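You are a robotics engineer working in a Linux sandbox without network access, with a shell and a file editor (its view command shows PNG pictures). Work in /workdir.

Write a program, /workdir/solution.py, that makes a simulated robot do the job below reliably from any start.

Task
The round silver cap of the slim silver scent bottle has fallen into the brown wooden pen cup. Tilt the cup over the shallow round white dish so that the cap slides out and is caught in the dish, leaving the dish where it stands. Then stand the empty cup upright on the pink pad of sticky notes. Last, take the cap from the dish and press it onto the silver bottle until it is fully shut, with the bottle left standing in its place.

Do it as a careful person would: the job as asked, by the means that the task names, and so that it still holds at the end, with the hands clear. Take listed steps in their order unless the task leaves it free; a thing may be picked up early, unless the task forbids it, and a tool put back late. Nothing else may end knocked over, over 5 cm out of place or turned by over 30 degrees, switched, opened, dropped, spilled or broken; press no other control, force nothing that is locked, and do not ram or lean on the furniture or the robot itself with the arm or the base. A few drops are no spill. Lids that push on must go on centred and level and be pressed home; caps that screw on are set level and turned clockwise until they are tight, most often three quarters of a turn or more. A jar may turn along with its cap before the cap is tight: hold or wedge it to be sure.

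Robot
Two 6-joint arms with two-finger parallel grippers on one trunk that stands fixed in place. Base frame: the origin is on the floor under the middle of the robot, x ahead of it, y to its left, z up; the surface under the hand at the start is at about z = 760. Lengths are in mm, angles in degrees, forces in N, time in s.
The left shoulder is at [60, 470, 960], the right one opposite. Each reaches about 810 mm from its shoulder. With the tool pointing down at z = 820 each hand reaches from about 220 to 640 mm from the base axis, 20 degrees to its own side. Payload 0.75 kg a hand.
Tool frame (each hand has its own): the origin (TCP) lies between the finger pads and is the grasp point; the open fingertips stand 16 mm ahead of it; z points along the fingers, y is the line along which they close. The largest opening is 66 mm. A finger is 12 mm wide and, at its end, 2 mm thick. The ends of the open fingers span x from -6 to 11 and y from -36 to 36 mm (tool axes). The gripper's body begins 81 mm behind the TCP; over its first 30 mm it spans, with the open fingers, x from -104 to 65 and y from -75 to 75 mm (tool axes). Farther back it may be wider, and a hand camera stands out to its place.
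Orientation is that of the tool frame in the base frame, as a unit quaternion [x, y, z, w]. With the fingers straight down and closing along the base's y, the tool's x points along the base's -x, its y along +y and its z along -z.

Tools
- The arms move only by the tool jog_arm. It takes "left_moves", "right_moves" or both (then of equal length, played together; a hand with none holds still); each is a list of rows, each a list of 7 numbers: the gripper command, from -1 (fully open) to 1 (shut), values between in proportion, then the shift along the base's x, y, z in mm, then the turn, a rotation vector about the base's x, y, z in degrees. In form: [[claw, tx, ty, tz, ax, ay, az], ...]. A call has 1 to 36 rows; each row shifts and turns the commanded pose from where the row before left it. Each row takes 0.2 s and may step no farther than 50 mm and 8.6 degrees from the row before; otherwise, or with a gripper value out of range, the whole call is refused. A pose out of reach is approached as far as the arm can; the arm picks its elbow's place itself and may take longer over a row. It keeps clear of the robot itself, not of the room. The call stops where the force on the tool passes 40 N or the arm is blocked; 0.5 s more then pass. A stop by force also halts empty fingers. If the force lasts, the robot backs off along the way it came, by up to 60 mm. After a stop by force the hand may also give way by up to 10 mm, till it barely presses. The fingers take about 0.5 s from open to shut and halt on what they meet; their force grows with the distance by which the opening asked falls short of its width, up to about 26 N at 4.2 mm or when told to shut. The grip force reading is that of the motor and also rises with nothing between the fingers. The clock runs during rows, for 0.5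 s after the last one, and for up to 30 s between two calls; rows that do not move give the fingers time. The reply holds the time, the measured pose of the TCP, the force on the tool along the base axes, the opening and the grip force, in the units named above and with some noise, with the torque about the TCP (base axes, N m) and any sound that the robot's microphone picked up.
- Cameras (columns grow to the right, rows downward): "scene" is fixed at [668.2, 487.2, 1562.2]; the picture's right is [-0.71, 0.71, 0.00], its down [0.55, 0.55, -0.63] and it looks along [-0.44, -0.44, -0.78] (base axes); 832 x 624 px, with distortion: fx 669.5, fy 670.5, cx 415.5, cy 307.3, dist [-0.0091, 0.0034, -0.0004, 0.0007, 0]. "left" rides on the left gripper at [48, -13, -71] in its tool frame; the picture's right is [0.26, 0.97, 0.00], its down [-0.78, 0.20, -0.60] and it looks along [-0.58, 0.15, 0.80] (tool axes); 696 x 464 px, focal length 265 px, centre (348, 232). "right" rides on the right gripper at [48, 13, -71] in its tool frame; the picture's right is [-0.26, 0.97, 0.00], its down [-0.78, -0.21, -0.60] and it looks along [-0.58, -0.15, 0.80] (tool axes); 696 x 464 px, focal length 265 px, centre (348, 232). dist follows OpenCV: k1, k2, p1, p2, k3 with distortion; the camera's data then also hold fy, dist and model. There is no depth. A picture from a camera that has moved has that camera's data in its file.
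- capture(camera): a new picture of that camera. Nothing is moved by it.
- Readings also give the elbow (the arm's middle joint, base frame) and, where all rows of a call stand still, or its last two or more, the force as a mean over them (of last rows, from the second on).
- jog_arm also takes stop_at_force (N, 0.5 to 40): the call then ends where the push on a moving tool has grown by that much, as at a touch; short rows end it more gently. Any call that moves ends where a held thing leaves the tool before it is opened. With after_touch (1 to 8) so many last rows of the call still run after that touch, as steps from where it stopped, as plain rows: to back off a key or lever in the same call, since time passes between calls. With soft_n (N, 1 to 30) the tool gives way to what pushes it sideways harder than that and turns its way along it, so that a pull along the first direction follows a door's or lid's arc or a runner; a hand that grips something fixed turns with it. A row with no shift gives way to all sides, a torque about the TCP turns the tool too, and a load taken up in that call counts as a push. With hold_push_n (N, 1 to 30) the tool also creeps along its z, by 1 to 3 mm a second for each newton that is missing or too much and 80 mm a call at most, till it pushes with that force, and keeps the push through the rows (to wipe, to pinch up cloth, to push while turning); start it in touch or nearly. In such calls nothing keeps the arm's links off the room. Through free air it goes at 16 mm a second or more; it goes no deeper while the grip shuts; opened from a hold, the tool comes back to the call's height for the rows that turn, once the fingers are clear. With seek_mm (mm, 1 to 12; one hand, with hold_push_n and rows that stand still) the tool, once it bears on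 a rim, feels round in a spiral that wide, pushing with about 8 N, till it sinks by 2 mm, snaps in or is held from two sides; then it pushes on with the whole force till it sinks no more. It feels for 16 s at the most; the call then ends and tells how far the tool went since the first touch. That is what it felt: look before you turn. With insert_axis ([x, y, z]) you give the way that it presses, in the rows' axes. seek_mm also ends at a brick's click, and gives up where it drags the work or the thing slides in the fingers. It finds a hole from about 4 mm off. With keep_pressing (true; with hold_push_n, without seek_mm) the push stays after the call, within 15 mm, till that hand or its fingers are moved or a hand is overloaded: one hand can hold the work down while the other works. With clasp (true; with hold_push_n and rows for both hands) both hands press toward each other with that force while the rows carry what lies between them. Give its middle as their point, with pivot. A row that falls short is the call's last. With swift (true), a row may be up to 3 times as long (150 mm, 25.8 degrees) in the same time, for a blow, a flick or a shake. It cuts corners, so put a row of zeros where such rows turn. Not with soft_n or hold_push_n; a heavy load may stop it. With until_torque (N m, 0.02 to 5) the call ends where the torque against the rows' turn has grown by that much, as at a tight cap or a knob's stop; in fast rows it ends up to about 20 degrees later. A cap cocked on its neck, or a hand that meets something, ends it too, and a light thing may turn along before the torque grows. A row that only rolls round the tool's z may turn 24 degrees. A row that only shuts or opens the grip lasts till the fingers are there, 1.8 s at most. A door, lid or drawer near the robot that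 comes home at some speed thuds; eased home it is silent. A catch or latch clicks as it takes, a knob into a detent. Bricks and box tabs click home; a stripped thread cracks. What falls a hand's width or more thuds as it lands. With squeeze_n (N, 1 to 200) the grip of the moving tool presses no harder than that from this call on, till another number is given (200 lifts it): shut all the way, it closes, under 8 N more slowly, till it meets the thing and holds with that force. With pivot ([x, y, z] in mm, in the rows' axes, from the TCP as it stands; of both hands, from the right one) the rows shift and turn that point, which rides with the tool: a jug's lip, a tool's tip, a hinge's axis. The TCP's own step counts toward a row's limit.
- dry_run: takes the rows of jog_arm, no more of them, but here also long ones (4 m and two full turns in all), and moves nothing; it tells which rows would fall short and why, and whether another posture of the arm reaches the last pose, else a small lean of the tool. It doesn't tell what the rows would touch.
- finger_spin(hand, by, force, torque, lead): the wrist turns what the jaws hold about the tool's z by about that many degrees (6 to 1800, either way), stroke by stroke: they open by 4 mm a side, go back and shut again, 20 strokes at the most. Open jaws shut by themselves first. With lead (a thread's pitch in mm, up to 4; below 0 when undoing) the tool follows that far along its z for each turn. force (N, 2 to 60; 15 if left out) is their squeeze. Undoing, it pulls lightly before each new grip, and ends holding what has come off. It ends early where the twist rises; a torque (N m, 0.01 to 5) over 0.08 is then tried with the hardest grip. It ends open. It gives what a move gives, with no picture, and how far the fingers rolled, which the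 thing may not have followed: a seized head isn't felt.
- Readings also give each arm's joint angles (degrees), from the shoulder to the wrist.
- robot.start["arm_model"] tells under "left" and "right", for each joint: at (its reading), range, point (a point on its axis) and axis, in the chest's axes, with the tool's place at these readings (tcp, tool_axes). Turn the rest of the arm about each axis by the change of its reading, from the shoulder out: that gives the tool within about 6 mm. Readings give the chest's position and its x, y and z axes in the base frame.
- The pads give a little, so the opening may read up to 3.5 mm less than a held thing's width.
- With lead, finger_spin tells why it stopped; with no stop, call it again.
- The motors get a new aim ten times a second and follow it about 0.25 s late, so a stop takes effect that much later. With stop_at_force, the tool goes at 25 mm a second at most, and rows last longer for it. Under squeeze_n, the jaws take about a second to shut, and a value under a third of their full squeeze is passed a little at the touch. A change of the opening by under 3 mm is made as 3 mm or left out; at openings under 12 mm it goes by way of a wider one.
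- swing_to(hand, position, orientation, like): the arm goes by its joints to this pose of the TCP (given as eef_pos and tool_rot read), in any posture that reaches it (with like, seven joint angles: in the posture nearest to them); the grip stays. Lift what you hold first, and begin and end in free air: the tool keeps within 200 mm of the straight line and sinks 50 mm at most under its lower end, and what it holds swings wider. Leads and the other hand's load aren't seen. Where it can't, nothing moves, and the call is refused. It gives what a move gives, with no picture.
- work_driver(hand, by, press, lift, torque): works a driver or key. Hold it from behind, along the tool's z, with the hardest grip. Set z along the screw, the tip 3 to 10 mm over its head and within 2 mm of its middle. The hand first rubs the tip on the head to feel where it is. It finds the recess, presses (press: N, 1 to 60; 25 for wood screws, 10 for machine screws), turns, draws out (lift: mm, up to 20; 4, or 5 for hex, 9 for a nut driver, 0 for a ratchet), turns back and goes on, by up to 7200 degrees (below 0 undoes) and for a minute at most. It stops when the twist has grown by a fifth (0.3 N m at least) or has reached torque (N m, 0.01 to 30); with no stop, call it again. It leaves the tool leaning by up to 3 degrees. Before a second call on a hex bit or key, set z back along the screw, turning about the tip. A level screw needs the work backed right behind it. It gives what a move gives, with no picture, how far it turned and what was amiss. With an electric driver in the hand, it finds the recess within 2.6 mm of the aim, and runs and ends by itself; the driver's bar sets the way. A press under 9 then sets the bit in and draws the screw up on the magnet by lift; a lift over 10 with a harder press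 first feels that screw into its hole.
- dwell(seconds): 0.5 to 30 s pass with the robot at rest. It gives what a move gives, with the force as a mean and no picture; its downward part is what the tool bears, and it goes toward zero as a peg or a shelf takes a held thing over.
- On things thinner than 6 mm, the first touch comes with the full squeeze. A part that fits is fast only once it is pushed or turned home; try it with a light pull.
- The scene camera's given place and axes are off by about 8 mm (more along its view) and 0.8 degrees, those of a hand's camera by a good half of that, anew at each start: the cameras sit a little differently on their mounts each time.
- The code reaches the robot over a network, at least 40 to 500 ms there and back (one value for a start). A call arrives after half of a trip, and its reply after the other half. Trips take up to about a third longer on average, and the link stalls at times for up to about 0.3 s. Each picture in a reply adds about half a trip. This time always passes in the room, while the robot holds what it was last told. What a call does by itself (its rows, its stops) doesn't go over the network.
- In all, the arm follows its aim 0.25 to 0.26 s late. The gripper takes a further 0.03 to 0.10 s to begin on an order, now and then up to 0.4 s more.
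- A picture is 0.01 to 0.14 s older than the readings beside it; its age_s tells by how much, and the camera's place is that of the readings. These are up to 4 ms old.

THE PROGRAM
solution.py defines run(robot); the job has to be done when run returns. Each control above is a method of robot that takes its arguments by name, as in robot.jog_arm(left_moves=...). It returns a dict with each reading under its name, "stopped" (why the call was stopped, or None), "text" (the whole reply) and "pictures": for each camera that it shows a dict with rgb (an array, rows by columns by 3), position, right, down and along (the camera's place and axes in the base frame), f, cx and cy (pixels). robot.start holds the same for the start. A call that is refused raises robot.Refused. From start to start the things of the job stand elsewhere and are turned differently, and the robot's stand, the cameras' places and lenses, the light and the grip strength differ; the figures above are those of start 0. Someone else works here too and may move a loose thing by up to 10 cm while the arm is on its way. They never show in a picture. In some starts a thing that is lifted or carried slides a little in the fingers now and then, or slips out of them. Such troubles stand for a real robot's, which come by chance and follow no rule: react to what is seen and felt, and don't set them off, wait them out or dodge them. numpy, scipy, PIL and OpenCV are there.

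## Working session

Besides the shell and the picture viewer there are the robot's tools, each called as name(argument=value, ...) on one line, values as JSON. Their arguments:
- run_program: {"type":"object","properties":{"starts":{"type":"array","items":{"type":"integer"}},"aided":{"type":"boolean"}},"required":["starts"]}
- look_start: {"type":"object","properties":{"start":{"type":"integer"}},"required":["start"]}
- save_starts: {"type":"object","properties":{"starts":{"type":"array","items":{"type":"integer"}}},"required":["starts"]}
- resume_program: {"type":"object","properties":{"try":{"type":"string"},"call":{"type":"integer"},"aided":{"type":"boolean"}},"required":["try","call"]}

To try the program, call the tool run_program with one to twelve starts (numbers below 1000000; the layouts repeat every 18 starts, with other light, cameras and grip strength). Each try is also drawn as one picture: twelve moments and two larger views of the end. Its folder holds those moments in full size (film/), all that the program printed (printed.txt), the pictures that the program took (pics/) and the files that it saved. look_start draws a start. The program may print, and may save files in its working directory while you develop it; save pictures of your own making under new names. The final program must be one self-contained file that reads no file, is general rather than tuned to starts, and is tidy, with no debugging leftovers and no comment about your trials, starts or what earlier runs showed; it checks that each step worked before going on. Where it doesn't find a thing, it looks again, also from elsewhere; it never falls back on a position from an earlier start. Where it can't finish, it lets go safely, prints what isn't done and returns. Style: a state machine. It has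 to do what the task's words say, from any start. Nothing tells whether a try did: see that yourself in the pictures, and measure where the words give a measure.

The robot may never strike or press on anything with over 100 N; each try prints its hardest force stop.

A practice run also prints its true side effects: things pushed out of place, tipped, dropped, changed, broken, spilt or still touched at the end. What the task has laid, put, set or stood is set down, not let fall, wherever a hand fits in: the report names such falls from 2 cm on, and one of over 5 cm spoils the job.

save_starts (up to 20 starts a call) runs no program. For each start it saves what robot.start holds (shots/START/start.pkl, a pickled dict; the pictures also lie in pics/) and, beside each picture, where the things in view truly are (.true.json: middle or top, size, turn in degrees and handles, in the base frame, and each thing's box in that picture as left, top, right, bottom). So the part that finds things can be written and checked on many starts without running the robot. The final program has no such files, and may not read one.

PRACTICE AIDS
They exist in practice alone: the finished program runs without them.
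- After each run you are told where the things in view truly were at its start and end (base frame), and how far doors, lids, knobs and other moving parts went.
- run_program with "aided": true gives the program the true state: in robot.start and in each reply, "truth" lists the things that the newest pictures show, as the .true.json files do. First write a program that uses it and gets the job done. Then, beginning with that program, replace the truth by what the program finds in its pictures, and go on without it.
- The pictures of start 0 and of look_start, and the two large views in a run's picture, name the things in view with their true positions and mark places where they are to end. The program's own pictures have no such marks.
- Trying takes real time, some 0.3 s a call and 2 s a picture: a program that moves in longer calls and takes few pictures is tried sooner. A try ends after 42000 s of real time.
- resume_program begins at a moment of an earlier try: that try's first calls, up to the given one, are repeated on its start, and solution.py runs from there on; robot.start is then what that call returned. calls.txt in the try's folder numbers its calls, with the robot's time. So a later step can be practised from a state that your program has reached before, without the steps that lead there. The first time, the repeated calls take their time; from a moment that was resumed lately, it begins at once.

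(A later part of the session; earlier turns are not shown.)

```bash
cd /workdir; sed -n 1,520p tmp/final.py
```

```text
"""Pour the scent bottle's cap from the pen cup into the dish, stand the cup on the
sticky notes, and press the cap onto the bottle.

Lengths are in mm and angles in degrees. A pose is a 4 x 4 matrix in the base frame.
A thing's own frame has its origin in the middle of its foot and z along its axis.
"""
import collections
import contextlib
import copy
import functools
import itertools
import math
import re

import cv2
import numpy as np
from scipy.spatial.transform import Rotation

TABLE = 760.0
UP = np.array([0.0, 0.0, 1.0])


# ---------------------------------------------------------------- rigid motions

def turn(vector):
    return cv2.Rodrigues(np.radians(np.asarray(vector, float)))[0]


def turn_vector(rotation):
    return Rotation.from_matrix(rotation).as_rotvec(degrees=True)


def about_y(angle):
    c, s = math.cos(math.radians(angle)), math.sin(math.radians(angle))
    return np.array([[c, 0, s], [0, 1, 0], [-s, 0, c]])


def about_z(angle):
    c, s = math.cos(math.radians(angle)), math.sin(math.radians(angle))
    return np.array([[c, -s, 0], [s, c, 0], [0, 0, 1]])


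def aim(heading, pitch, roll=0.0):
    """Axes whose z has this heading and points down by pitch."""
    return about_z(heading) @ about_y(90 + pitch) @ about_z(roll)


def pose(place=(0, 0, 0), axes=None):
    result = np.eye(4)
    result[:3, 3] = place
    if axes is not None:
        result[:3, :3] = axes
    return result


def inverse(frame):
    return pose(-frame[:3, 3] @ frame[:3, :3], frame[:3, :3].T)


def carry(frame, points):
    return np.asarray(points, float) @ frame[:3, :3].T + frame[:3, 3]


def shifted(frame, shift):
    return pose(frame[:3, 3] + shift, frame[:3, :3])


def turned(frame, rotation, pivot):
    return pose(pivot + rotation @ (frame[:3, 3] - pivot), rotation @ frame[:3, :3])


def difference(start, end):
    """The shift and the rotation vector that lead from one pose to another."""
    return end[:3, 3] - start[:3, 3], turn_vector(end[:3, :3] @ start[:3, :3].T)


def size(vector):
    return float(np.linalg.norm(vector))


def unit(vector):
    return vector / max(size(vector), 1e-9)


def wrap(angle, period=360.0):
    return (angle + period / 2) % period - period / 2


def heading_of(vector):
    return math.degrees(math.atan2(vector[1], vector[0]))


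def angle_between(a, b):
    return math.degrees(math.acos(np.clip(unit(a) @ unit(b), -1, 1)))


def align(a, b):
    """The smallest rotation that takes direction a to direction b."""
    return turn(unit(np.cross(a, b)) * angle_between(a, b))


# ---------------------------------------------------------------- shapes
# outline(eye) gives the edges seen from eye, in the thing's frame: points and tangents.

def line_points(start, end, count):
    along = (np.arange(count) + 0.5) / count
    return start + (end - start) * along[:, None], np.tile(unit(end - start), (count, 1))


def ring_points(radius, height, count, phase=0.0):
    a = phase + (np.arange(count) + 0.5) * 2 * np.pi / count
    return (np.c_[radius * np.cos(a), radius * np.sin(a), np.full(count, height)],
            np.c_[-np.sin(a), np.cos(a), np.zeros(count)])


def joined(parts):
    return tuple(np.vstack([np.zeros((0, 3)), *(part[k] for part in parts)]) for k in (0, 1))


class Shape:
    """profile lists (radius, height) from the foot up; spacing is that of outline points."""

    def __init__(self, profile, spacing):
        self.profile = np.array(profile, float)
        self.spacing = spacing
        self.height = self.profile[-1, 1]
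        self.radius = self.profile[:, 0].max()
        self.middle = UP * self.height / 2
        self.hull = np.vstack([ring_points(r, z, 12)[0] for r, z in self.profile])

    def count(self, length):
        return max(1, round(length / self.spacing))

    def wall(self, heights):
        """The radius to keep out of."""
        return np.interp(heights, self.profile[:, 1], self.profile[:, 0])

    def distance(self, points):
        """Roughly how far points lie outside the solid."""
        heights = points[..., 2]
        side = np.hypot(points[..., 0], points[..., 1]) - self.wall(heights)
        ends = np.maximum(-heights, heights - self.height)
        return np.where((side > 0) & (ends > 0), np.hypot(side, ends), np.maximum(side, ends))


class Prism(Shape):
    """A convex solid whose sides face along x and at equal steps from there."""

    def __init__(self, profile, spacing, sides, rim):
        super().__init__(profile, spacing)
        self.sides, self.rim = sides, rim
        self.corners = np.array([ring_points(r, z, sides)[0] for r, z in self.profile])
        self.hull = self.corners.reshape(-1, 3)

    def outline(self, eye):
        here, after = self.corners, np.roll(self.corners, -1, axis=1)
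        normals = np.cross(after[:-1] - here[:-1], here[1:] - here[:-1])
        facing = np.vstack([[eye[2] < 0] * self.sides, ((eye - here[:-1]) * normals).sum(2) > 0,
                            [eye[2] > self.height] * self.sides])
        edges = [(here[k, j], after[k, j]) for k, j in np.argwhere(facing[:-1] != facing[1:])]
        upright = facing[1:-1] != np.roll(facing[1:-1], 1, axis=1)
        edges += [(here[k, j], here[k + 1, j]) for k, j in np.argwhere(upright)]
        if eye[2] - self.height > 0.15 * size(eye):
            rim = ring_points(self.rim, self.height, self.sides)[0]
            edges += [(rim[j - 1], rim[j]) for j in range(self.sides) if facing[-2, j - 1]]
        return joined([line_points(a, b, self.count(size(b - a))) for a, b in edges])


class Lathe(Shape):
    """A round solid; creases are the places in the profile that show as rings."""

    def __init__(self, profile, spacing, creases, sparse_below=0.0):
        super().__init__(profile, spacing)
        self.creases, self.sparse_below = creases, sparse_below

    def wall(self, heights):
        return self.radius

    def outline(self, eye):
        reach, facing = max(math.hypot(eye[0], eye[1]), 1e-6), math.atan2(eye[1], eye[0])
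        parts = []
        for (r0, z0), (r1, z1) in zip(self.profile[:-1], self.profile[1:]):
            cosine = (r0 + (r1 - r0) / (z1 - z0) * (eye[2] - z0)) / reach
            if abs(cosine) < 1:
                thinning = 3 if z1 <= self.sparse_below else 1
                count = self.count(math.hypot(r1 - r0, z1 - z0) / thinning)
                for a in (facing - math.acos(cosine), facing + math.acos(cosine)):
                    out = np.array([math.cos(a), math.sin(a), 0])
                    parts.append(line_points(out * r0 + UP * z0, out * r1 + UP * z1, count))
        for radius, height in self.profile[self.creases]:
            thinning = 3 if height < self.sparse_below else 1
            parts.append(ring_points(radius, height, self.count(2 * np.pi * radius / thinning), facing))
        points, tangents = joined(parts)
        rays = eye - points
        rays /= np.linalg.norm(rays, axis=1)[:, None]
        steps = points[:, None] + rays[:, None] * np.geomspace(0.6, self.height, 20)[None, :, None]
        wall = np.interp(steps[..., 2], self.profile[:, 1], self.profile[:, 0], left=0, right=0)
        seen = ~(np.hypot(steps[..., 0], steps[..., 1]) < wall - 0.1).any(1)
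        return points[seen], tangents[seen]


class Bowl(Shape):
    """An open dish: its rim and, where the rim does not hide it, the edge of its floor."""

    def __init__(self, profile, spacing, floor):
        super().__init__(profile, spacing)
        self.floor = floor

    def surface(self, radii):
        return np.interp(radii, [self.floor[0] + 2, self.radius - 1], [8, self.height + 1])

    def distance(self, points):
        radii = np.hypot(points[..., 0], points[..., 1])
        above = points[..., 2] - self.surface(radii)
        side = radii - self.radius - 1
        return np.where(side > 0, np.hypot(side, np.maximum(above, 0)), above * np.interp(radii, [25, 35], [1, 0.8]))

    def outline(self, eye):
        points, tangents = ring_points(*self.floor, self.count(np.pi * self.floor[0]))
        crossing = points + (eye - points) * (self.height - self.floor[1]) / (eye[2] - self.floor[1])
        seen = (np.hypot(crossing[:, 0], crossing[:, 1]) < self.radius - 4) & (eye[2] > self.height)
        return joined([ring_points(self.radius, self.height, self.count(2 * np.pi * self.radius)),
                       (points[seen], tangents[seen])])


class Fingers:
    """The edges of both fingers near their tips, in the tool's frame."""
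    middle = np.array([3.0, 0.0, 16.0])

    def __init__(self, opening):
        half = opening / 2 - 0.1
        tip_front, tip_back = np.array([7.7, half, 16]), np.array([-2.0, half, 16])
        back, outer_tip = np.array([-16.6, half + 4, -25]), np.array([7.7, half + 2.3, 16])
        outer = np.array([14.1, half + 15.3, -15])
        edges = [(tip_front, tip_back, 0.1, 0.9, 8), (tip_back, back, 0.03, 1, 20), (outer_tip, outer, 0.04, 1, 20)]
        points, tangents = joined([line_points(a + (b - a) * s, a + (b - a) * e, n) for a, b, s, e, n in edges])
        wedge = np.array([tip_front, tip_back, outer_tip, tip_back + (back - tip_back) * 2.2,
                          outer_tip + (outer - outer_tip) * 2.2, [20, half + 3, -52]])
        mirror = np.array([1, -1, 1])
        self.edges = joined([(points, tangents), (points * mirror, tangents * mirror)])
        self.wedges = (wedge, wedge * mirror)

    def outline(self, eye):
        return self.edges


CUP = Prism([(27.8, 0), (38.4, 92.6), (29.3, 105)], 3.5, sides=6, rim=28.2)
PAD = Prism([(53.7, 0), (53.7, 10)], 4.0, sides=4, rim=53.7)
DISH = Bowl([(31, 0), (54, 23)], 4.0, floor=(30, 4))
BOTTLE = Lathe([(14.6, 0), (12.6, 8), (12.7, 23), (13.4, 39), (15.6, 60), (17.6, 75.4), (15.75, 92.7), (6.7, 102.8),
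                (6.3, 115.5), (4.0, 115.6), (4.0, 121.5)], 1.5, creases=[0, 5, 6, 7, 8, 10], sparse_below=76)
CAP = Lathe([(9.3, 0), (12.9, 5.9), (9.5, 13.7), (13.2, 21.9), (12.95, 31.3), (3.6, 39.2)], 1.5, creases=range(6))
NECK, SEAT = 116.8, 106.5
CAPPED = Lathe([*BOTTLE.profile[:8], (6.6, SEAT - 0.1), *(CAP.profile + [0, SEAT])], 1.5,
               creases=[0, 5, 6, 7, 9, 10, 11, 12, 13, 14], sparse_below=76)


# ---------------------------------------------------------------- fitting shapes to pictures

class View:
    """A picture, the pose of its camera, and the pixels that nothing known hides."""

    def __init__(self, picture, camera=None):
        if camera is None:
            axes = np.c_[picture["right"], picture["down"], picture["along"]]
            camera = pose(picture["position"], Rotation.from_matrix(axes).as_matrix())
        self.camera = camera
        self.focal = np.array([picture["f"], picture.get("fy", picture["f"])])
        self.centre = np.array([picture["cx"], picture["cy"]]) - 0.5
        self.distortion = picture.get("dist")
        self.fixed = self.distortion is not None
        self.image = cv2.GaussianBlur(np.asarray(picture["rgb"], np.float32), (0, 0), 0.8)
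        self.inside = np.pad(np.ones(np.subtract(self.image.shape[:2], 6), np.uint8), 3)
        self.free = self.inside.copy()
        dx, dy = (cv2.Sobel(self.image, cv2.CV_32F, *order) / 8 for order in ((1, 0), (0, 1)))
        self.tensor = np.dstack([(dx * dx - dy * dy).sum(2), 2 * (dx * dy).sum(2), (dx * dx + dy * dy).sum(2)])
        self.grain = 3 * float(np.percentile(self.tensor[..., 2], 35)) + 2.0
        self.fields = {}

    def white(self):
        """The colour of the table, which fills most of the strip in front of the robot."""
        strip = block((280, 520), (-250, 450), (TABLE, TABLE))
        pixels = self.pixels(strip[self.depths(strip) > 40])
        columns, rows = pixels[self.shows(pixels)].round().astype(int).T
        return np.median(self.image[rows, columns] if len(rows) > 20 else self.image.reshape(-1, 3), 0) + 2

    def glitter(self):
        """Near 1 where the picture has fine detail, as on polished metal, and near 0 where it is smooth."""
        detail = np.log(self.image + 12)
        detail -= cv2.GaussianBlur(detail, (0, 0), 2.5)
        energy = sum(cv2.Sobel(detail, cv2.CV_32F, *order) ** 2 for order in ((1, 0), (0, 1))).sum(2)
        return cv2.GaussianBlur(energy / (energy + 20 * np.percentile(energy[self.free > 0], 25)), (0, 0), 1.0)

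    def wood(self):
        """Every fourth pixel's share of all that is brown; below 0 where it is plainly not brown."""
        red, rest = self.image[::4, ::4, 0], self.image[::4, ::4, 1:].max(2)
        brown = np.clip((red - 1.35 * rest) / (0.1 * (red + rest) + 3), -1, 1)
        return brown / (np.maximum(brown, 0).sum() + 1)

    @property
    def eye(self):
        return self.camera[:3, 3]

    def depths(self, points):
        return (points - self.eye) @ self.camera[:3, 2]

    def pixels(self, points):
        local = (np.asarray(points, float) - self.eye) @ self.camera[:3, :3]
        flat = local[..., :2] / np.maximum(local[..., 2:], 2.0)
        if self.distortion is not None:
            k1, k2, p1, p2, k3 = self.distortion
            x, y = np.clip(flat[..., 0], -2, 2), np.clip(flat[..., 1], -2, 2)
            r2 = x * x + y * y
            gain = 1 + r2 * (k1 + r2 * (k2 + r2 * k3))
            flat = np.stack([x * gain + 2 * p1 * x * y + p2 * (r2 + 2 * x * x),
                             y * gain + p1 * (r2 + 2 * y * y) + 2 * p2 * x * y], -1)
        return self.centre + self.focal * flat

    def ray(self, pixel):
        return unit(self.camera[:3, :3] @ np.r_[(pixel - self.centre) / self.focal, 1])

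    def at_height(self, pixel, height):
        ray = self.ray(pixel)
        return self.eye + ray * (height - self.eye[2]) / min(ray[2], -1e-3)

    def region(self, points, stride=1):
        """The pixels within the convex hull of the points."""
        mask = np.zeros(self.free[::stride, ::stride].shape, np.uint8)
        corners = (np.clip(self.pixels(points), -8000, 8000) / stride).round().astype(np.int32)
        return cv2.fillConvexPoly(mask, cv2.convexHull(corners), 1)

    def hide(self, points, margin=3):
        self.free[cv2.dilate(self.region(points), np.ones((2 * margin + 1,) * 2, np.uint8)) > 0] = 0
        self.fields = {}

    def with_nothing_hidden(self):
        view = copy.copy(self)
        view.free, view.fields = self.inside, {}
        return view

    def shows(self, pixels):
        rows, columns = self.free.shape
        column, row = pixels[:, 0].round().clip(0, columns - 1), pixels[:, 1].round().clip(0, rows - 1)
        return self.free[row.astype(int), column.astype(int)] > 0

    def glitter_at(self, grid, unseen):
        """The glitter at a grid of places; those out of sight get the value unseen."""
        glitter = np.where(self.free, self.glitter, unseen).astype(np.float32)
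        return cv2.remap(glitter, self.pixels(grid).astype(np.float32), None, cv2.INTER_LINEAR, borderValue=unseen)

    def field(self, blur):
        """Edge directions as doubled angles, near unit length on clear edges of any contrast."""
        if blur not in self.fields:
            energy = cv2.GaussianBlur(self.tensor[..., 2], (0, 0), 2.0)
            field = self.tensor[..., :2] / (0.5 * (self.tensor[..., 2] + energy) + self.grain)[..., None]
            field *= self.free[..., None]
            self.fields[blur] = cv2.GaussianBlur(field, (0, 0), blur) if blur else field
        return self.fields[blur]

    def outline(self, shape, frame):
        """The shape's edge points, their pixels, and their normals in the picture."""
        points, tangents = shape.outline(carry(inverse(frame), self.eye))
        points, tangents = carry(frame, points), tangents @ frame[:3, :3].T
        ahead = self.depths(points) > 15
        points, tangents = points[ahead], tangents[ahead]
        pixels = self.pixels(points)
        along = self.pixels(points + 0.2 * tangents) - pixels
        along /= np.linalg.norm(along, axis=1)[:, None] + 1e-9
        return points, pixels, np.c_[along[:, 1], -along[:, 0]]

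    def nearest_edges(self, pixels, normals, reach):
        """How far along each normal the most likely edge lies, and a weight for it."""
        offsets = np.arange(-reach - 1, reach + 1.01, 0.5)
        lines = pixels[:, None] + normals[:, None] * offsets[None, :, None]
        sideways = np.c_[-normals[:, 1], normals[:, 0]][:, None]
        profile = sum(cv2.remap(self.image, (lines + k * sideways).astype(np.float32), None, cv2.INTER_CUBIC,
                                borderMode=cv2.BORDER_REPLICATE) for k in (-1.3, 0, 1.3)) / 3
        slope = np.linalg.norm(profile[:, 2:] - profile[:, :-2], axis=2)
        before, here, after = slope[:, :-2], slope[:, 1:-1], slope[:, 2:]
        offsets = offsets[2:-2]
        merit = np.sqrt(here) * ((here > before) & (here >= after)) * np.exp(-1.1 * (offsets / reach) ** 2)
        best = np.arange(len(pixels)), merit.argmax(1)
        a, b, c = before[best], here[best], after[best]
        found = merit[best] > 0
        distance = offsets[best[1]] + found * 0.25 * (a - c) / np.minimum(a - 2 * b + c, -1e-6)
        return distance, found * b * b / (b * b + 4 * self.grain)

    def agreement(self, shape, frame, blur=0):
        """How well the picture's edges follow the outline (about 0 to 1), and the share in sight."""
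        _, pixels, normals = self.outline(shape, frame)
        seen = self.shows(pixels)
        if seen.sum() < 12:
            return 0.0, 0.0
        sampled = cv2.remap(self.field(blur), pixels[seen][None].astype(np.float32), None, cv2.INTER_LINEAR)[0]
        return float((sampled * doubled(normals[seen])).sum(1).mean()), float(seen.mean())


def doubled(normals):
    return np.c_[normals[:, 0] ** 2 - normals[:, 1] ** 2, 2 * normals[:, 0] * normals[:, 1]]


def sweep(view, shape, seeds, reach, keep, blur=1.5):
    """Slides each seed's outline over the picture by up to reach pixels; gives the best poses."""
    field = np.pad(view.field(blur), ((2 * reach,) * 2, (2 * reach,) * 2, (0, 0)))
    width = 2 * reach + 1
    peaks = []
    for seed in seeds:
        _, pixels, normals = view.outline(shape, seed)
        corners = pixels.round().astype(int) + reach
        inside = ((corners >= 0) & (corners + width <= field.shape[1::-1])).all(1)
        if inside.sum() < 12:
            continue
        stride = 1 + inside.sum() // 130
        corners, weights = corners[inside][::stride], doubled(normals[inside][::stride]).astype(np.float32)
        total = np.zeros((width, width), np.float32)
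        for (x, y), weight in zip(corners, weights):
            total += cv2.transform(field[y:y + width, x:x + width], weight[None])
        total *= stride / len(pixels)
        middle = carry(seed, shape.middle)
        for _ in range(2):
            _, score, _, spot = cv2.minMaxLoc(total)
            ray = view.ray(view.pixels(middle) + np.array(spot) - reach)
            peaks.append((score, shifted(seed, view.eye + ray * size(middle - view.eye) - middle)))
            cv2.circle(total, spot, 6, -1.0, -1)
    return [frame for _, frame in sorted(peaks, key=lambda peak: -peak[0])[:keep]]


class Prior:
    """Where a shape is expected, with the spreads of its place and of its lean. The place is that of
    the pivot, a point in the shape's frame, or else that of its middle."""

    def __init__(self, frame, place, tilt, pivot=None):
        self.frame, self.pivot = frame, pivot
        self.weights = np.diag(1 / np.r_[np.broadcast_to(place, 3), np.broadcast_to(tilt, 3)])

    def centre(self, shape, frame):
        return carry(frame, shape.middle if self.pivot is None else self.pivot)

    def misfit(self, shape, frame):
        """The weighted departure of a pose; a turn about the shape's own axis does not count."""
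        lean = turn_vector(align(self.frame[:3, 2], frame[:3, 2]))
        return self.weights @ np.r_[self.centre(shape, frame) - self.centre(shape, self.frame), lean]


def refine(views, shape, frame, prior, reaches=(5, 4, 3, 2, 2, 1.5)):
    """Moves a pose until the shape's outline lies on the edges of all views."""
    for reach in reaches:
        middle = prior.centre(shape, frame)
        rows, gaps, weights = [np.zeros((0, 6))], [[]], [[]]
        for view in views:
            points, pixels, normals = view.outline(shape, frame)
            seen = view.shows(pixels)
            if seen.sum() < 8:
                continue
            points, pixels, normals = points[seen], pixels[seen], normals[seen]
            gap, weight = view.nearest_edges(pixels, normals, reach)
            slope = np.stack([((view.pixels(points + step) - pixels) * normals).sum(1) * 10
                              for step in np.eye(3) / 10], 1)
            rows.append(np.c_[slope, np.radians(np.cross(points - middle, slope))])
            gaps.append(gap)
            weights.append(weight)
        rows, gaps, weights = np.vstack(rows), np.concatenate(gaps), np.concatenate(weights)
        spin = np.r_[0, 0, 0, frame[:3, 2]]
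        springs = prior.weights @ (np.eye(6) - np.outer(spin, spin))
        pull = springs.T @ prior.misfit(shape, frame)
        stiffness = springs.T @ springs + np.outer(spin, spin) * (0.03 if isinstance(shape, Prism) else 100)
        step = np.zeros(6)
        for scale in (1.0, 0.5, 0.3, 0.25):
            trust = weights / (1 + ((gaps - rows @ step) / (scale * reach)) ** 2) / (0.5 * reach) ** 2
            step = np.linalg.solve(rows.T @ (rows * trust[:, None]) + stiffness, rows.T @ (trust * gaps) - pull)
        frame = shifted(turned(frame, turn(step[3:]), middle), step[:3])
    return frame


# ---------------------------------------------------------------- the arms

class Setback(Exception):
    """A step did not go as planned."""


def block(xs, ys, zs, spacing=20.0):
    lines = [np.linspace(a, b, 1 + math.ceil(abs(b - a) / spacing)) for a, b in (xs, ys, zs)]
    return np.array(list(itertools.product(*lines)))


def straight(start, end, pace=15.0):
    """Poses along a straight move, without the first; pace is the mm from one to the next."""
    shift, spin = difference(start, end)
    count = max(1, math.ceil(max(size(shift), 4 * size(spin)) / pace))
    return [pose(start[:3, 3] + shift * k / count, turn(spin * k / count) @ start[:3, :3])
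            for k in range(1, count + 1)]


def blend(start, end, pace=2.5):
    """Postures along an even move of all joints, without the first."""
    count = max(1, math.ceil(np.abs((end - start) * [1, 1, 1, 0.4, 0.6, 0.4]).max() / pace))
    return [start + (end - start) * k / count for k in range(1, count + 1)]


class Chain:
    """An arm's geometry. A posture is: waist, shoulder, elbow, forearm roll, wrist, tool roll.
    The elbow stays well bent, because near full stretch its friction reads as a large force."""
    UPPER, FOREARM, HAND, CROOK = 305.94, 300.0, 200.0, 11.31
    LOW = np.array([-170, -99, 44, -168, -100, -168])
    HIGH = np.array([170, 65, 170, 168, 120, 168])

    def __init__(self, name):
        self.name, self.sign = name, -1 if name == "left" else 1
        self.shoulder = np.array([60.0, -470.0 * self.sign, 960.0])
        self.blocks = [block((-31, 31), (-68, 68), (-105, -72)), block((-104, -50), (-23, 23), (-125, -88), 12),
                       block((42, 65), (4 * self.sign, 26 * self.sign), (-90, -68)),
                       block((-25, 25), (-35, 35), (-225, -125), 25)]
        self.body = np.vstack(self.blocks)

    def links(self, posture):
        """The elbow, the wrist and the tool's pose."""
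        waist = about_z(self.sign * posture[0])
```

```bash
cd /workdir; sed -n 520,1000p tmp/final.py
```

```text
        waist = about_z(self.sign * posture[0])
        forearm = waist @ about_y(posture[1] + posture[2])
        elbow = self.shoulder + waist @ about_y(posture[1] + self.CROOK)[:, 2] * self.UPPER
        wrist = elbow + forearm[:, 2] * self.FOREARM
        axes = forearm @ about_z(self.sign * posture[3]) @ about_y(posture[4]) @ about_z(self.sign * posture[5])
        return elbow, wrist, pose(wrist + axes[:, 2] * self.HAND, axes)

    def forward(self, posture):
        return self.links(posture)[2]

    def postures(self, frame, spare=0.0):
        """The postures that reach a pose with at least spare degrees left to every limit."""
        reach = frame[:3, 3] - frame[:3, 2] * self.HAND - self.shoulder
        cosine = (reach @ reach - self.UPPER ** 2 - self.FOREARM ** 2) / (2 * self.UPPER * self.FOREARM)
        if abs(cosine) > 1:
            return []
        bend = math.acos(cosine)
        upper = math.degrees(math.atan2(math.hypot(reach[0], reach[1]), reach[2])
                             - math.atan2(self.FOREARM * math.sin(bend), self.UPPER + self.FOREARM * cosine))
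        waist, bend = heading_of(reach), math.degrees(bend)
        hand = (about_z(waist) @ about_y(upper + bend)).T @ frame[:3, :3]
        wrist = math.degrees(math.acos(min(1.0, max(-1.0, hand[2, 2]))))
        roll, spin = heading_of(hand[:, 2]), heading_of((-hand[2, 0], hand[2, 1]))
        found = [np.array([self.sign * waist, upper - self.CROOK, bend + self.CROOK, self.sign * wrap(roll + flip),
                           wrist * side, self.sign * wrap(spin + flip)]) for flip, side in ((0, 1), (180, -1))]
        return [posture for posture in found if self.leeway(posture) >= spare]

    def leeway(self, posture):
        return min((posture - self.LOW).min(), (self.HIGH - posture).min())

    def posture(self, frame, near, spare=0.0):
        return min(self.postures(frame, spare), key=lambda found: np.abs(found - near).sum(), default=None)

    def trace(self, frames, start, spare=0.0):
        """The postures along a run of poses, or None where the arm cannot follow it smoothly."""
        path = [start]
        for frame in frames:
            posture = self.posture(frame, path[-1], spare)
            if posture is None or np.abs(posture - path[-1]).max() > 50:
                return None
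            path.append(posture)
        return path[1:]

    def balls(self, posture):
        """Balls that cover the forearm and the hand, with some room to spare."""
        elbow, wrist, tool = self.links(posture)
        hand = [((0, 0, -10), 50), ((0, 40, -80), 70), ((0, -40, -80), 70), ((-70, 0, -105), 60),
                ((50, 13 * self.sign, -80), 50), ((0, 0, -150), 70)]
        forearm = [(place, 70) for place in np.linspace(wrist, elbow, 5)]
        return [(carry(tool, place), radius) for place, radius in hand] + forearm

    def radial(self, point):
        return heading_of(point - self.shoulder)


class Arm(Chain):
    """Moves an arm. Friction leaves each joint a dead band, so the commands lead the motion."""
    HALF_BAND = np.array([0.1, 1.22, 0.38, 0.1, 0.2, 0.1])
    STRAIGHT_WRIST = 8.0

    def __init__(self, rig, name):
        super().__init__(name)
        self.rig, self.claw, self.lead = rig, -1.0, np.zeros(6)
        self.mount, self.mount_fit, self.load = np.eye(4), 0.0, None

    def reading(self, name):
        return self.rig.readings[f"{self.name}_{name}"]

    @property
    def tool(self):
        return pose(self.reading("eef_pos"), Rotation.from_quat(self.reading("tool_rot")).as_matrix())

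    @property
    def held(self):
        return self.tool @ self.load.frame

    @property
    def opening(self):
        return self.reading("gripper_width")

    @property
    def joints(self):
        coarse = np.delete(np.array(self.reading("joint angles"), float), 2)
        fine = self.posture(self.tool, coarse, -30)
        return coarse if fine is None or np.abs(fine - coarse).max() > 4 else fine

    def parts(self):
        """Sets of points whose hulls cover the arm and what it holds."""
        elbow, wrist, tool = self.links(self.joints)
        cube = block(*[(-40, 40)] * 3, 80)
        limbs = [np.vstack([cube + a, cube + b]) for a, b in ((self.shoulder, elbow), (elbow, wrist))]
        hand = [*self.blocks, *Fingers(self.opening).wedges, *([self.load.points] if self.load else [])]
        return limbs + [carry(tool, points) for points in hand]

    def in_band(self, lead):
        return np.clip(lead, -self.HALF_BAND, self.HALF_BAND)

    def send(self, rows, **options):
        rows = [[float(value) for value in (self.claw, *row)] for row in rows]
        return self.rig.call("jog_arm", **{self.name + "_moves": rows}, **options)

    def drive(self, path, **options):
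        """Runs through postures that lie close together. Gives the reason if it was stopped."""
        here = self.joints
        frames = [self.forward(here + self.lead)]
        for before, after in zip([here, *path], path):
            self.lead = self.in_band(self.lead + 8 * (after - before))
            frames += straight(frames[-1], self.forward(after + self.lead), 30)
        rows = [np.concatenate(difference(a, b)) for a, b in zip(frames, frames[1:])]
        for first in range(0, len(rows), 36):
            stopped = self.send(rows[first:first + 36], **options)
            if stopped:
                return stopped
        return None

    def swing(self, posture):
        frame, lead = self.forward(posture), np.sign(posture - self.joints) * self.HALF_BAND
        stopped = self.rig.call("swing_to", hand=self.name, position=frame[:3, 3].tolist(),
                                orientation=Rotation.from_matrix(frame[:3, :3]).as_quat().tolist(),
                                like=np.insert(posture, 2, 0).tolist())
        self.lead = lead
        return stopped

    def run(self, path):
        """Follows a path of postures, and swings by the joints where the wrist is nearly straight."""
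        bent = [self.is_bent(before, after) for before, after in zip([self.joints, *path], path)]
        first = 0
        while first < len(path):
            end = next((k for k in range(first, len(path)) if bent[k] != bent[first]), len(path))
            if bent[first]:
                stopped = self.drive(path[first:end])
            else:
                end, stopped = self.swing_along(path, first, min(end, first + 10))
            if stopped:
                raise Setback(f"the {self.name} arm was stopped ({stopped})")
            if size(self.tool[:3, 3] - self.forward(path[end - 1])[:3, 3]) > 45:
                raise Setback(f"the {self.name} arm fell short of its aim")
            first = end

    def swing_along(self, path, first, end):
        """Swings to the posture before end, or to an earlier one if that is refused."""
        for other in range(end, first, -1):
            with contextlib.suppress(Setback):
                return other, self.swing(path[other - 1])
        return end, self.drive(path[first:end])

    def is_bent(self, before, after):
        return before[4] * after[4] > 0 and min(abs(before[4]), abs(after[4])) > self.STRAIGHT_WRIST

    def line(self, frame, pace=15.0):
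        path = self.trace(straight(self.tool, frame, pace), self.joints, -4)
        if path is None:
            raise Setback(f"the {self.name} arm cannot make a straight move")
        return path

    def move(self, frame, pace=15.0, within=None):
        """Goes straight to a pose; with within, it then corrects until it is that near."""
        stopped = self.drive(self.line(frame, pace))
        if stopped:
            raise Setback(f"the {self.name} arm was stopped ({stopped})")
        if within:
            self.settle(frame, within)

    def lower(self, frame):
        """Goes slowly towards a pose, and stops at a touch. Friction may hold it up early, so it tries again."""
        for force in (13, 16, 20):
            self.drive(self.line(frame, 3), stop_at_force=force)
            if self.tool[2, 3] < frame[2, 3] + 5:
                return

    def settle(self, frame, within):
        for _ in range(8):
            shift, spin = difference(self.tool, frame)
            if size(shift) < within and size(spin) < 1.2 + within / 2:
                return
            self.nudge(0.85 * shift, 0.85 * spin)

    def nudge(self, shift, spin):
        """A small step that puts place before turn, and spares the sticky shoulder if it can."""
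        here = self.joints
        start, weights = self.forward(here), np.array([1, 1, 1, 0.7, 0.7, 0.7])
        slopes = np.array([np.concatenate(difference(start, self.forward(here + step))) * 100 * weights
                           for step in np.eye(6) / 100]).T
        for damping in (0.05, 1e4):
            step = np.linalg.solve(slopes.T @ slopes + np.diag([0.05, damping, 0.05, 0.05, 0.05, 0.05]),
                                   slopes.T @ (np.r_[shift, spin] * weights))
            if abs(step[1]) > 0.3:
                break
        self.command(here + step + self.in_band(self.lead + 8 * step))

    def brace(self, frame):
        """Takes up the dead bands on the side of a coming move to a pose."""
        here = self.joints
        self.command(here + 0.9 * self.in_band(8 * (self.line(frame)[-1] - here)))

    def creep(self, shift, spin=(0, 0, 0)):
        """A small step of the command as it stands."""
        tool = self.tool
        self.command(self.line(shifted(turned(tool, turn(spin), tool[:3, 3]), shift))[-1] + self.lead)

    def command(self, posture):
        """Sets the joints' commands near where they are, and notes how far the joints lag behind."""
        frames = [self.forward(self.joints + self.lead)]
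        frames += straight(frames[0], self.forward(posture), 30)
        stopped = self.send([np.concatenate(difference(a, b)) for a, b in zip(frames, frames[1:])])
        self.lead = self.in_band(posture - self.joints)
        if stopped:
            raise Setback(f"the {self.name} arm was stopped in a small step")

    def grip(self, opening, **options):
        self.claw = 1 - opening / 33
        self.send([np.zeros(6)] * 3, **options)

    def look(self):
        view = View(self.rig.picture(self.name))
        tool = self.tool
        view.camera = tool @ self.mount @ inverse(tool) @ view.camera
        for wedge in Fingers(self.opening).wedges:
            view.hide(carry(tool, wedge))
        return view

    def calibrate(self):
        """Finds how the camera sits on its mount from where it shows the fingers, and keeps the best result."""
        view, tool, fingers = View(self.rig.picture(self.name)), self.tool, Fingers(self.opening)
        seeds = [shifted(tool, depth * unit(tool[:3, 3] - view.eye)) for depth in range(-30, 31, 2)]
        fits = [refine([view], fingers, seed, Prior(tool, 5, 0.5)) for seed in sweep(view, fingers, seeds, 70, 6)]
        for frame in fits:
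            fit = view.agreement(fingers, frame)[0]
            if fit > self.mount_fit:
                self.mount, self.mount_fit = inverse(frame) @ tool, fit


class Rig:
    """The robot and its latest readings."""

    def __init__(self, robot):
        self.robot, self.readings, self.sounds = robot, robot.start, []
        self.arms = [Arm(self, "left"), Arm(self, "right")]

    def other(self, arm):
        return self.arms[arm is self.arms[0]]

    def ask(self, control, **arguments):
        try:
            reply = getattr(self.robot, control)(**arguments)
        except self.robot.Refused as refusal:
            raise Setback(f"{control} was refused ({refusal})") from refusal
        self.sounds += re.findall(r"heard: *(.*)", reply["text"])
        return reply

    def call(self, control, **arguments):
        """Moves the robot. Gives the reason if it was stopped."""
        self.readings = self.ask(control, **arguments)
        return self.readings["stopped"]

    def heard(self, sound):
        return any(sound in each for each in self.sounds)

    def picture(self, camera):
        return self.ask("capture", camera=camera)["pictures"][camera]


# ---------------------------------------------------------------- keeping clear

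def finger_corners(opening):
    """Sets of points on both fingers in the tool's frame, each with the room that it needs."""
    depths = np.array([16, 8, 0, -8, -16, -27, -38, -50, -70])
    sides = np.interp(depths, [-70, -25, 16], [-28, -17, -3]), np.interp(depths, [-70, -15, 16], [28, 14.5, 8.5])
    faces = np.interp(depths, [-70, -25, -10], [6, 4, 0]), np.interp(depths, [-50, -15, 16], [30, 15.5, 2.5])
    points = np.vstack([np.c_[x, sign * (opening / 2 + y), depths] for x in sides for y in faces for sign in (1, -1)])
    needs = np.interp(points[:, 2], [-50, -15, 16], [8, 4, 1])
    return [(points[needs == need], need) for need in np.unique(needs)]


class Load:
    """A held thing, its pose in the tool's frame, and how well that fitted the last picture."""

    def __init__(self, shape, frame, fit=math.inf):
        self.shape, self.frame, self.fit = shape, frame, fit
        rings = np.linspace(0, shape.height, 2 + int(shape.height / 20))
        radii = np.interp(rings, shape.profile[:, 1], shape.profile[:, 0])
        self.points = carry(frame, np.vstack([shape.hull] + [ring_points(r, z, 12)[0] for r, z in zip(radii, rings)]))

    def differs(self, other):
        """Whether it sits so differently in the fingers that a plan made for the other does not hold."""
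        shift = carry(self.frame - other.frame, self.shape.middle)
        return size(shift) > 5 or angle_between(self.frame[:3, 2], other.frame[:3, 2]) > 5


class Room:
    """What a hand has to keep clear of: the table, the robot's own deck, the things of the job,
    the unknown clutter that may stand farther off than back, and balls that cover the other arm."""
    DECK_EDGE, DECK_TOP = 195.0, 835.0
    LOW_CLUTTER, TALL_CLUTTER = 12.0, 130.0

    def __init__(self, things, back, balls=()):
        self.things = {shape: inverse(frame) for shape, frame in things.items()}
        self.back, self.balls = back, balls

    def gaps(self, points, skip=()):
        """How near the points come to each obstacle."""
        x, z = points[..., 0], points[..., 2]
        found = {"table": z - TABLE, "deck": np.maximum(x - self.DECK_EDGE, z - self.DECK_TOP),
                 "clutter": np.maximum(self.back - x, z - TABLE - self.TALL_CLUTTER)}
        found |= {shape: shape.distance(carry(into, points))
                  for shape, into in self.things.items() if shape not in skip}
        if self.balls:
            found["arm"] = np.array([np.linalg.norm(points - place, axis=-1) - radius for place, radius in self.balls])
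        return {obstacle: float(gaps.min()) for obstacle, gaps in found.items()}

    def margins(self, arm, path, opening=66.0, load=None, touching=()):
        """The room to spare from each obstacle along a path; fingers and load may meet the things in touching."""
        links = [arm.links(posture) for posture in path]
        tools = np.array([tool for _, _, tool in links])

        def placed(points):
            return points @ tools[:, :3, :3].transpose(0, 2, 1) + tools[:, None, :3, 3]

        parts = [(np.array([np.linspace(wrist, elbow, 8) for elbow, wrist, _ in links]), 45, ())]
        parts += [(placed(points), need, touching) for points, need in finger_corners(opening)]
        parts += [(placed(load.points), 0, touching)] if load else []
        spare = {obstacle: gap - (self.LOW_CLUTTER if obstacle == "table" else 8)
                 for obstacle, gap in self.gaps(placed(arm.body)).items()}
        for points, need, skip in parts:
            for obstacle, gap in self.gaps(points, skip).items():
                spare[obstacle] = min(spare[obstacle], gap - need)
        return spare

    def clearance(self, *arguments, **options):
        return min(self.margins(*arguments, **options).values())


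def raised(arm, posture, lift):
    """A posture with the tool higher up, drawn in towards the shoulder as far as need be."""
    frame = arm.forward(posture)
    inward = unit((arm.shoulder - arm.links(posture)[1]) * [1, 1, 0])
    for draw in (0, 20, 50):
        found = arm.posture(shifted(frame, UP * lift + inward * draw), posture)
        if found is not None:
            return found
    return posture - [0, lift / 8, 0, 0, 0, 0]


def route(arm, room, start, goal, opening=66.0, load=None, steepest=180.0):
    """A path through free air, over whatever is in the way, or None. It comes
    close to an obstacle only if its ends do, and leans the load by steepest at most."""
    ends = room.margins(arm, [start, goal], opening, load)
    best, best_merit = None, -math.inf
    for first, last in ((0, 0), (40, 0), (0, 40), (40, 40), (100, 0), (0, 100), (100, 40), (40, 100), (100, 100),
                        (170, 100), (100, 170), (170, 170)):
        corners = [start, *[raised(arm, p, lift) for p, lift in ((start, first), (goal, last)) if lift], goal]
        path = [posture for a, b in zip(corners, corners[1:]) for posture in blend(a, b)]
        leans = [angle_between((arm.forward(p) @ load.frame)[:3, 2], UP) for p in path] if load else [0]
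        spare = room.margins(arm, path, opening, load)
        if max(leans) > max(steepest, leans[0] + 3) or any(spare[each] < min(ends[each] - 2, 6) for each in ends):
            continue
        midway = room.margins(arm, path[3:-3], opening, load) if len(path) > 6 else ends
        lack = (sum(max(0.0, min(ends[each] - 2, 35) - spare[each]) for each in ends)
                + sum(max(0.0, 35 - gap) for gap in midway.values()) * (len(path) > 6))
        if -lack - 0.15 * len(path) > best_merit:
            best, best_merit = path, -lack - 0.15 * len(path)
            if lack < 1:
                break
    return best


# ---------------------------------------------------------------- plans

POURING_TILTS = (50, 70, 90, 100, 110, 120, 130, 138, 146, 153)
CAP_HOLDS = {0: 4, 12: 1, 25: 0, 37: 1, 47: 3, 55: 6}
TURNING_HOLDS = list(itertools.product((0, 25, -25, 40, 52, -45, -60), (0, 180)))
CAP_RESTS = [aim(heading, 0)[:, 2] for heading in range(0, 360, 15)] + [UP]
STANDING_LEANS, LYING_LEAN = (0, 5, 10, 15, 20), 84
HOOKING_LEAN, SLANT = 17.0, 0.4
BERTH = 10.0


class Move:
    """A straight approach that an arm can make: its postures, its first and last pose, and its merit."""

    def __init__(self, arm, path, spare, berth):
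        self.arm, self.path, self.spare, self.berth = arm, path, spare, berth
        self.start, self.end = arm.forward(path[0]), arm.forward(path[-1])
        leeway = min(arm.leeway(posture) for posture in path)
        wrist = min(abs(posture[4]) for posture in path)
        stretch = max(0.0, *(66 - posture[2] for posture in path))
        twist = abs(path[-1][3]) + abs(path[-1][5])
        close_by = np.abs(path[0] - arm.joints).max() < 25
        self.merit = (min(spare, 8) + 0.6 * min(berth, 30) - 18 + 5 * close_by
                      + 0.3 * min(leeway, 30) + 0.5 * min(wrist, 25) - 0.3 * stretch - 0.01 * twist)

    def lead_into(self, following):
        """Bends the wrist to the side that leaves the shorter way to the following move, if it can."""
        start = self.arm.posture(self.start, following.path[0], 6)
        path = self.arm.trace([self.arm.forward(posture) for posture in self.path[1:]], start, 6)
        if path:
            self.path = [start, *path]


def feasible(arm, room, frames, opening, load=None, touching=(), least=0.0):
    """The better way for an arm to run through the poses with room to spare, or None.
    Things that topple get a wider berth."""
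    if not arm.postures(frames[-1], 8):
        return None
    moves, margins = [], None
    for start in arm.postures(frames[0], 6):
        path = arm.trace(frames[1:], start, 6)
        if path is not None and min(abs(posture[4]) for posture in [start, *path]) > arm.STRAIGHT_WRIST + 2:
            margins = margins or room.margins(arm, [start, *path], opening, load, touching)
            berth = min(margins.get(shape, 30) if shape not in touching else 30 for shape in (CUP, BOTTLE, CAPPED))
            if min(margins.values()) < least or berth < BERTH:
                return None
            moves.append(Move(arm, [start, *path], min(margins.values()), berth))
    return best_of(moves)


def best_of(plans):
    return max((plan for plan in plans if plan), key=lambda plan: plan.merit, default=None)


def cup_approach(grasp, axis=UP):
    inward = unit(np.cross(grasp[:3, 1], axis))
    return [shifted(grasp, axis * rise - inward * back) for back, rise in ((92, 20), (55, 7), (25, 2), (0, 0))]


def cup_parting(arm, room, cup):
    """The poses by which open fingers leave the cup. It is too wide for them higher up, so they
    go out sideways, and if they have slid up on it they first go down as far as there is room."""
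    axis = cup[:3, 2]
    for drop in np.arange(carry(inverse(cup) @ arm.tool, [3, 0, 4])[2] - 38, 7, -2):
        frames = cup_approach(shifted(arm.tool, -axis * drop), axis)[::-1]
        path = arm.trace(frames, arm.joints)
        if path and room.clearance(arm, path, touching=[CUP]) > -5:
            return frames
    away = cup_approach(arm.tool, axis)[:3]
    return [next((frame for frame in away if arm.trace(straight(arm.tool, frame), arm.joints, -4)), away[0])]


def cup_grasps(arm, room, cup):
    """Grasps from the side, as high up as the cup is slim enough, with the fingers on two of its corners."""
    for side, skew, (pitch, height) in itertools.product(range(6), (0, -5, 5), ((35, 40), (31, 41), (41, 38))):
        axes = aim(60 * side + skew, pitch)
        grasp = cup @ pose(UP * height - axes @ [3, 0, 4], axes)
        if grasp[2, 2] > -0.5:
            continue
        move = feasible(arm, room, cup_approach(grasp, cup[:3, 2]), 66, touching=[CUP])
        if move and arm.trace([shifted(grasp, UP * 20)], move.path[-1], 6):
            move.merit -= 0.5 * abs(skew) + 0.2 * abs(pitch - 35)
            yield move


def leaning(load, support, heading, lean):
    """The tool's axes, of the given heading, at which the load leans away from the hand over a support."""
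    axes = align(load.frame[:3, 2], support[:3, 2])
    axes = turn(support[:3, 2] * wrap(heading - heading_of(axes[:, 1]) + 90)) @ axes
    return turn(about_z(heading)[:, 1] * lean) @ axes


def stood(load, foot, heading, lean):
    """The tool's pose at which the held cup stands on a foot."""
    axes = leaning(load, foot, heading, lean)
    return pose(foot[:3, 3] + UP * 0.3 * lean - axes @ load.frame[:3, 3], axes)


def pad_top(pad):
    return shifted(pad, pad[:3, 2] * PAD.height)


def cup_stand(arm, room, load, foot, leans=STANDING_LEANS):
    """How to set the held cup down and draw the hand away, beginning where the camera sees the place past the cup.
    If the cup has turned so far that the hand would meet the table, it is set down with a lean and rights itself."""
    for lean in leans:
        moves = []
        for heading in arm.radial(foot[:3, 3]) + np.arange(-75, 76, 15):
            down = stood(load, foot, heading, lean)
            for cost, start in ((0, (-40, 80, 35)), (0, (-40, -80, 35)), (8, (-55, 0, 32))):
                frames = [shifted(down, about_z(heading) @ shift) for shift in (start, UP * 22, UP * (1 + lean / 20))]
                move = feasible(arm, room, frames, 56, load, touching=[PAD], least=-1.0)
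                away = move and arm.trace(cup_approach(down, (down @ load.frame)[:3, 2])[::-1], move.path[-1], 6)
                if away and room.clearance(arm, away) > -2 and min(abs(step[4]) for step in away) > arm.STRAIGHT_WRIST:
                    move.foot, move.heading, move.lean, move.merit = foot, heading, lean, move.merit - cost
```

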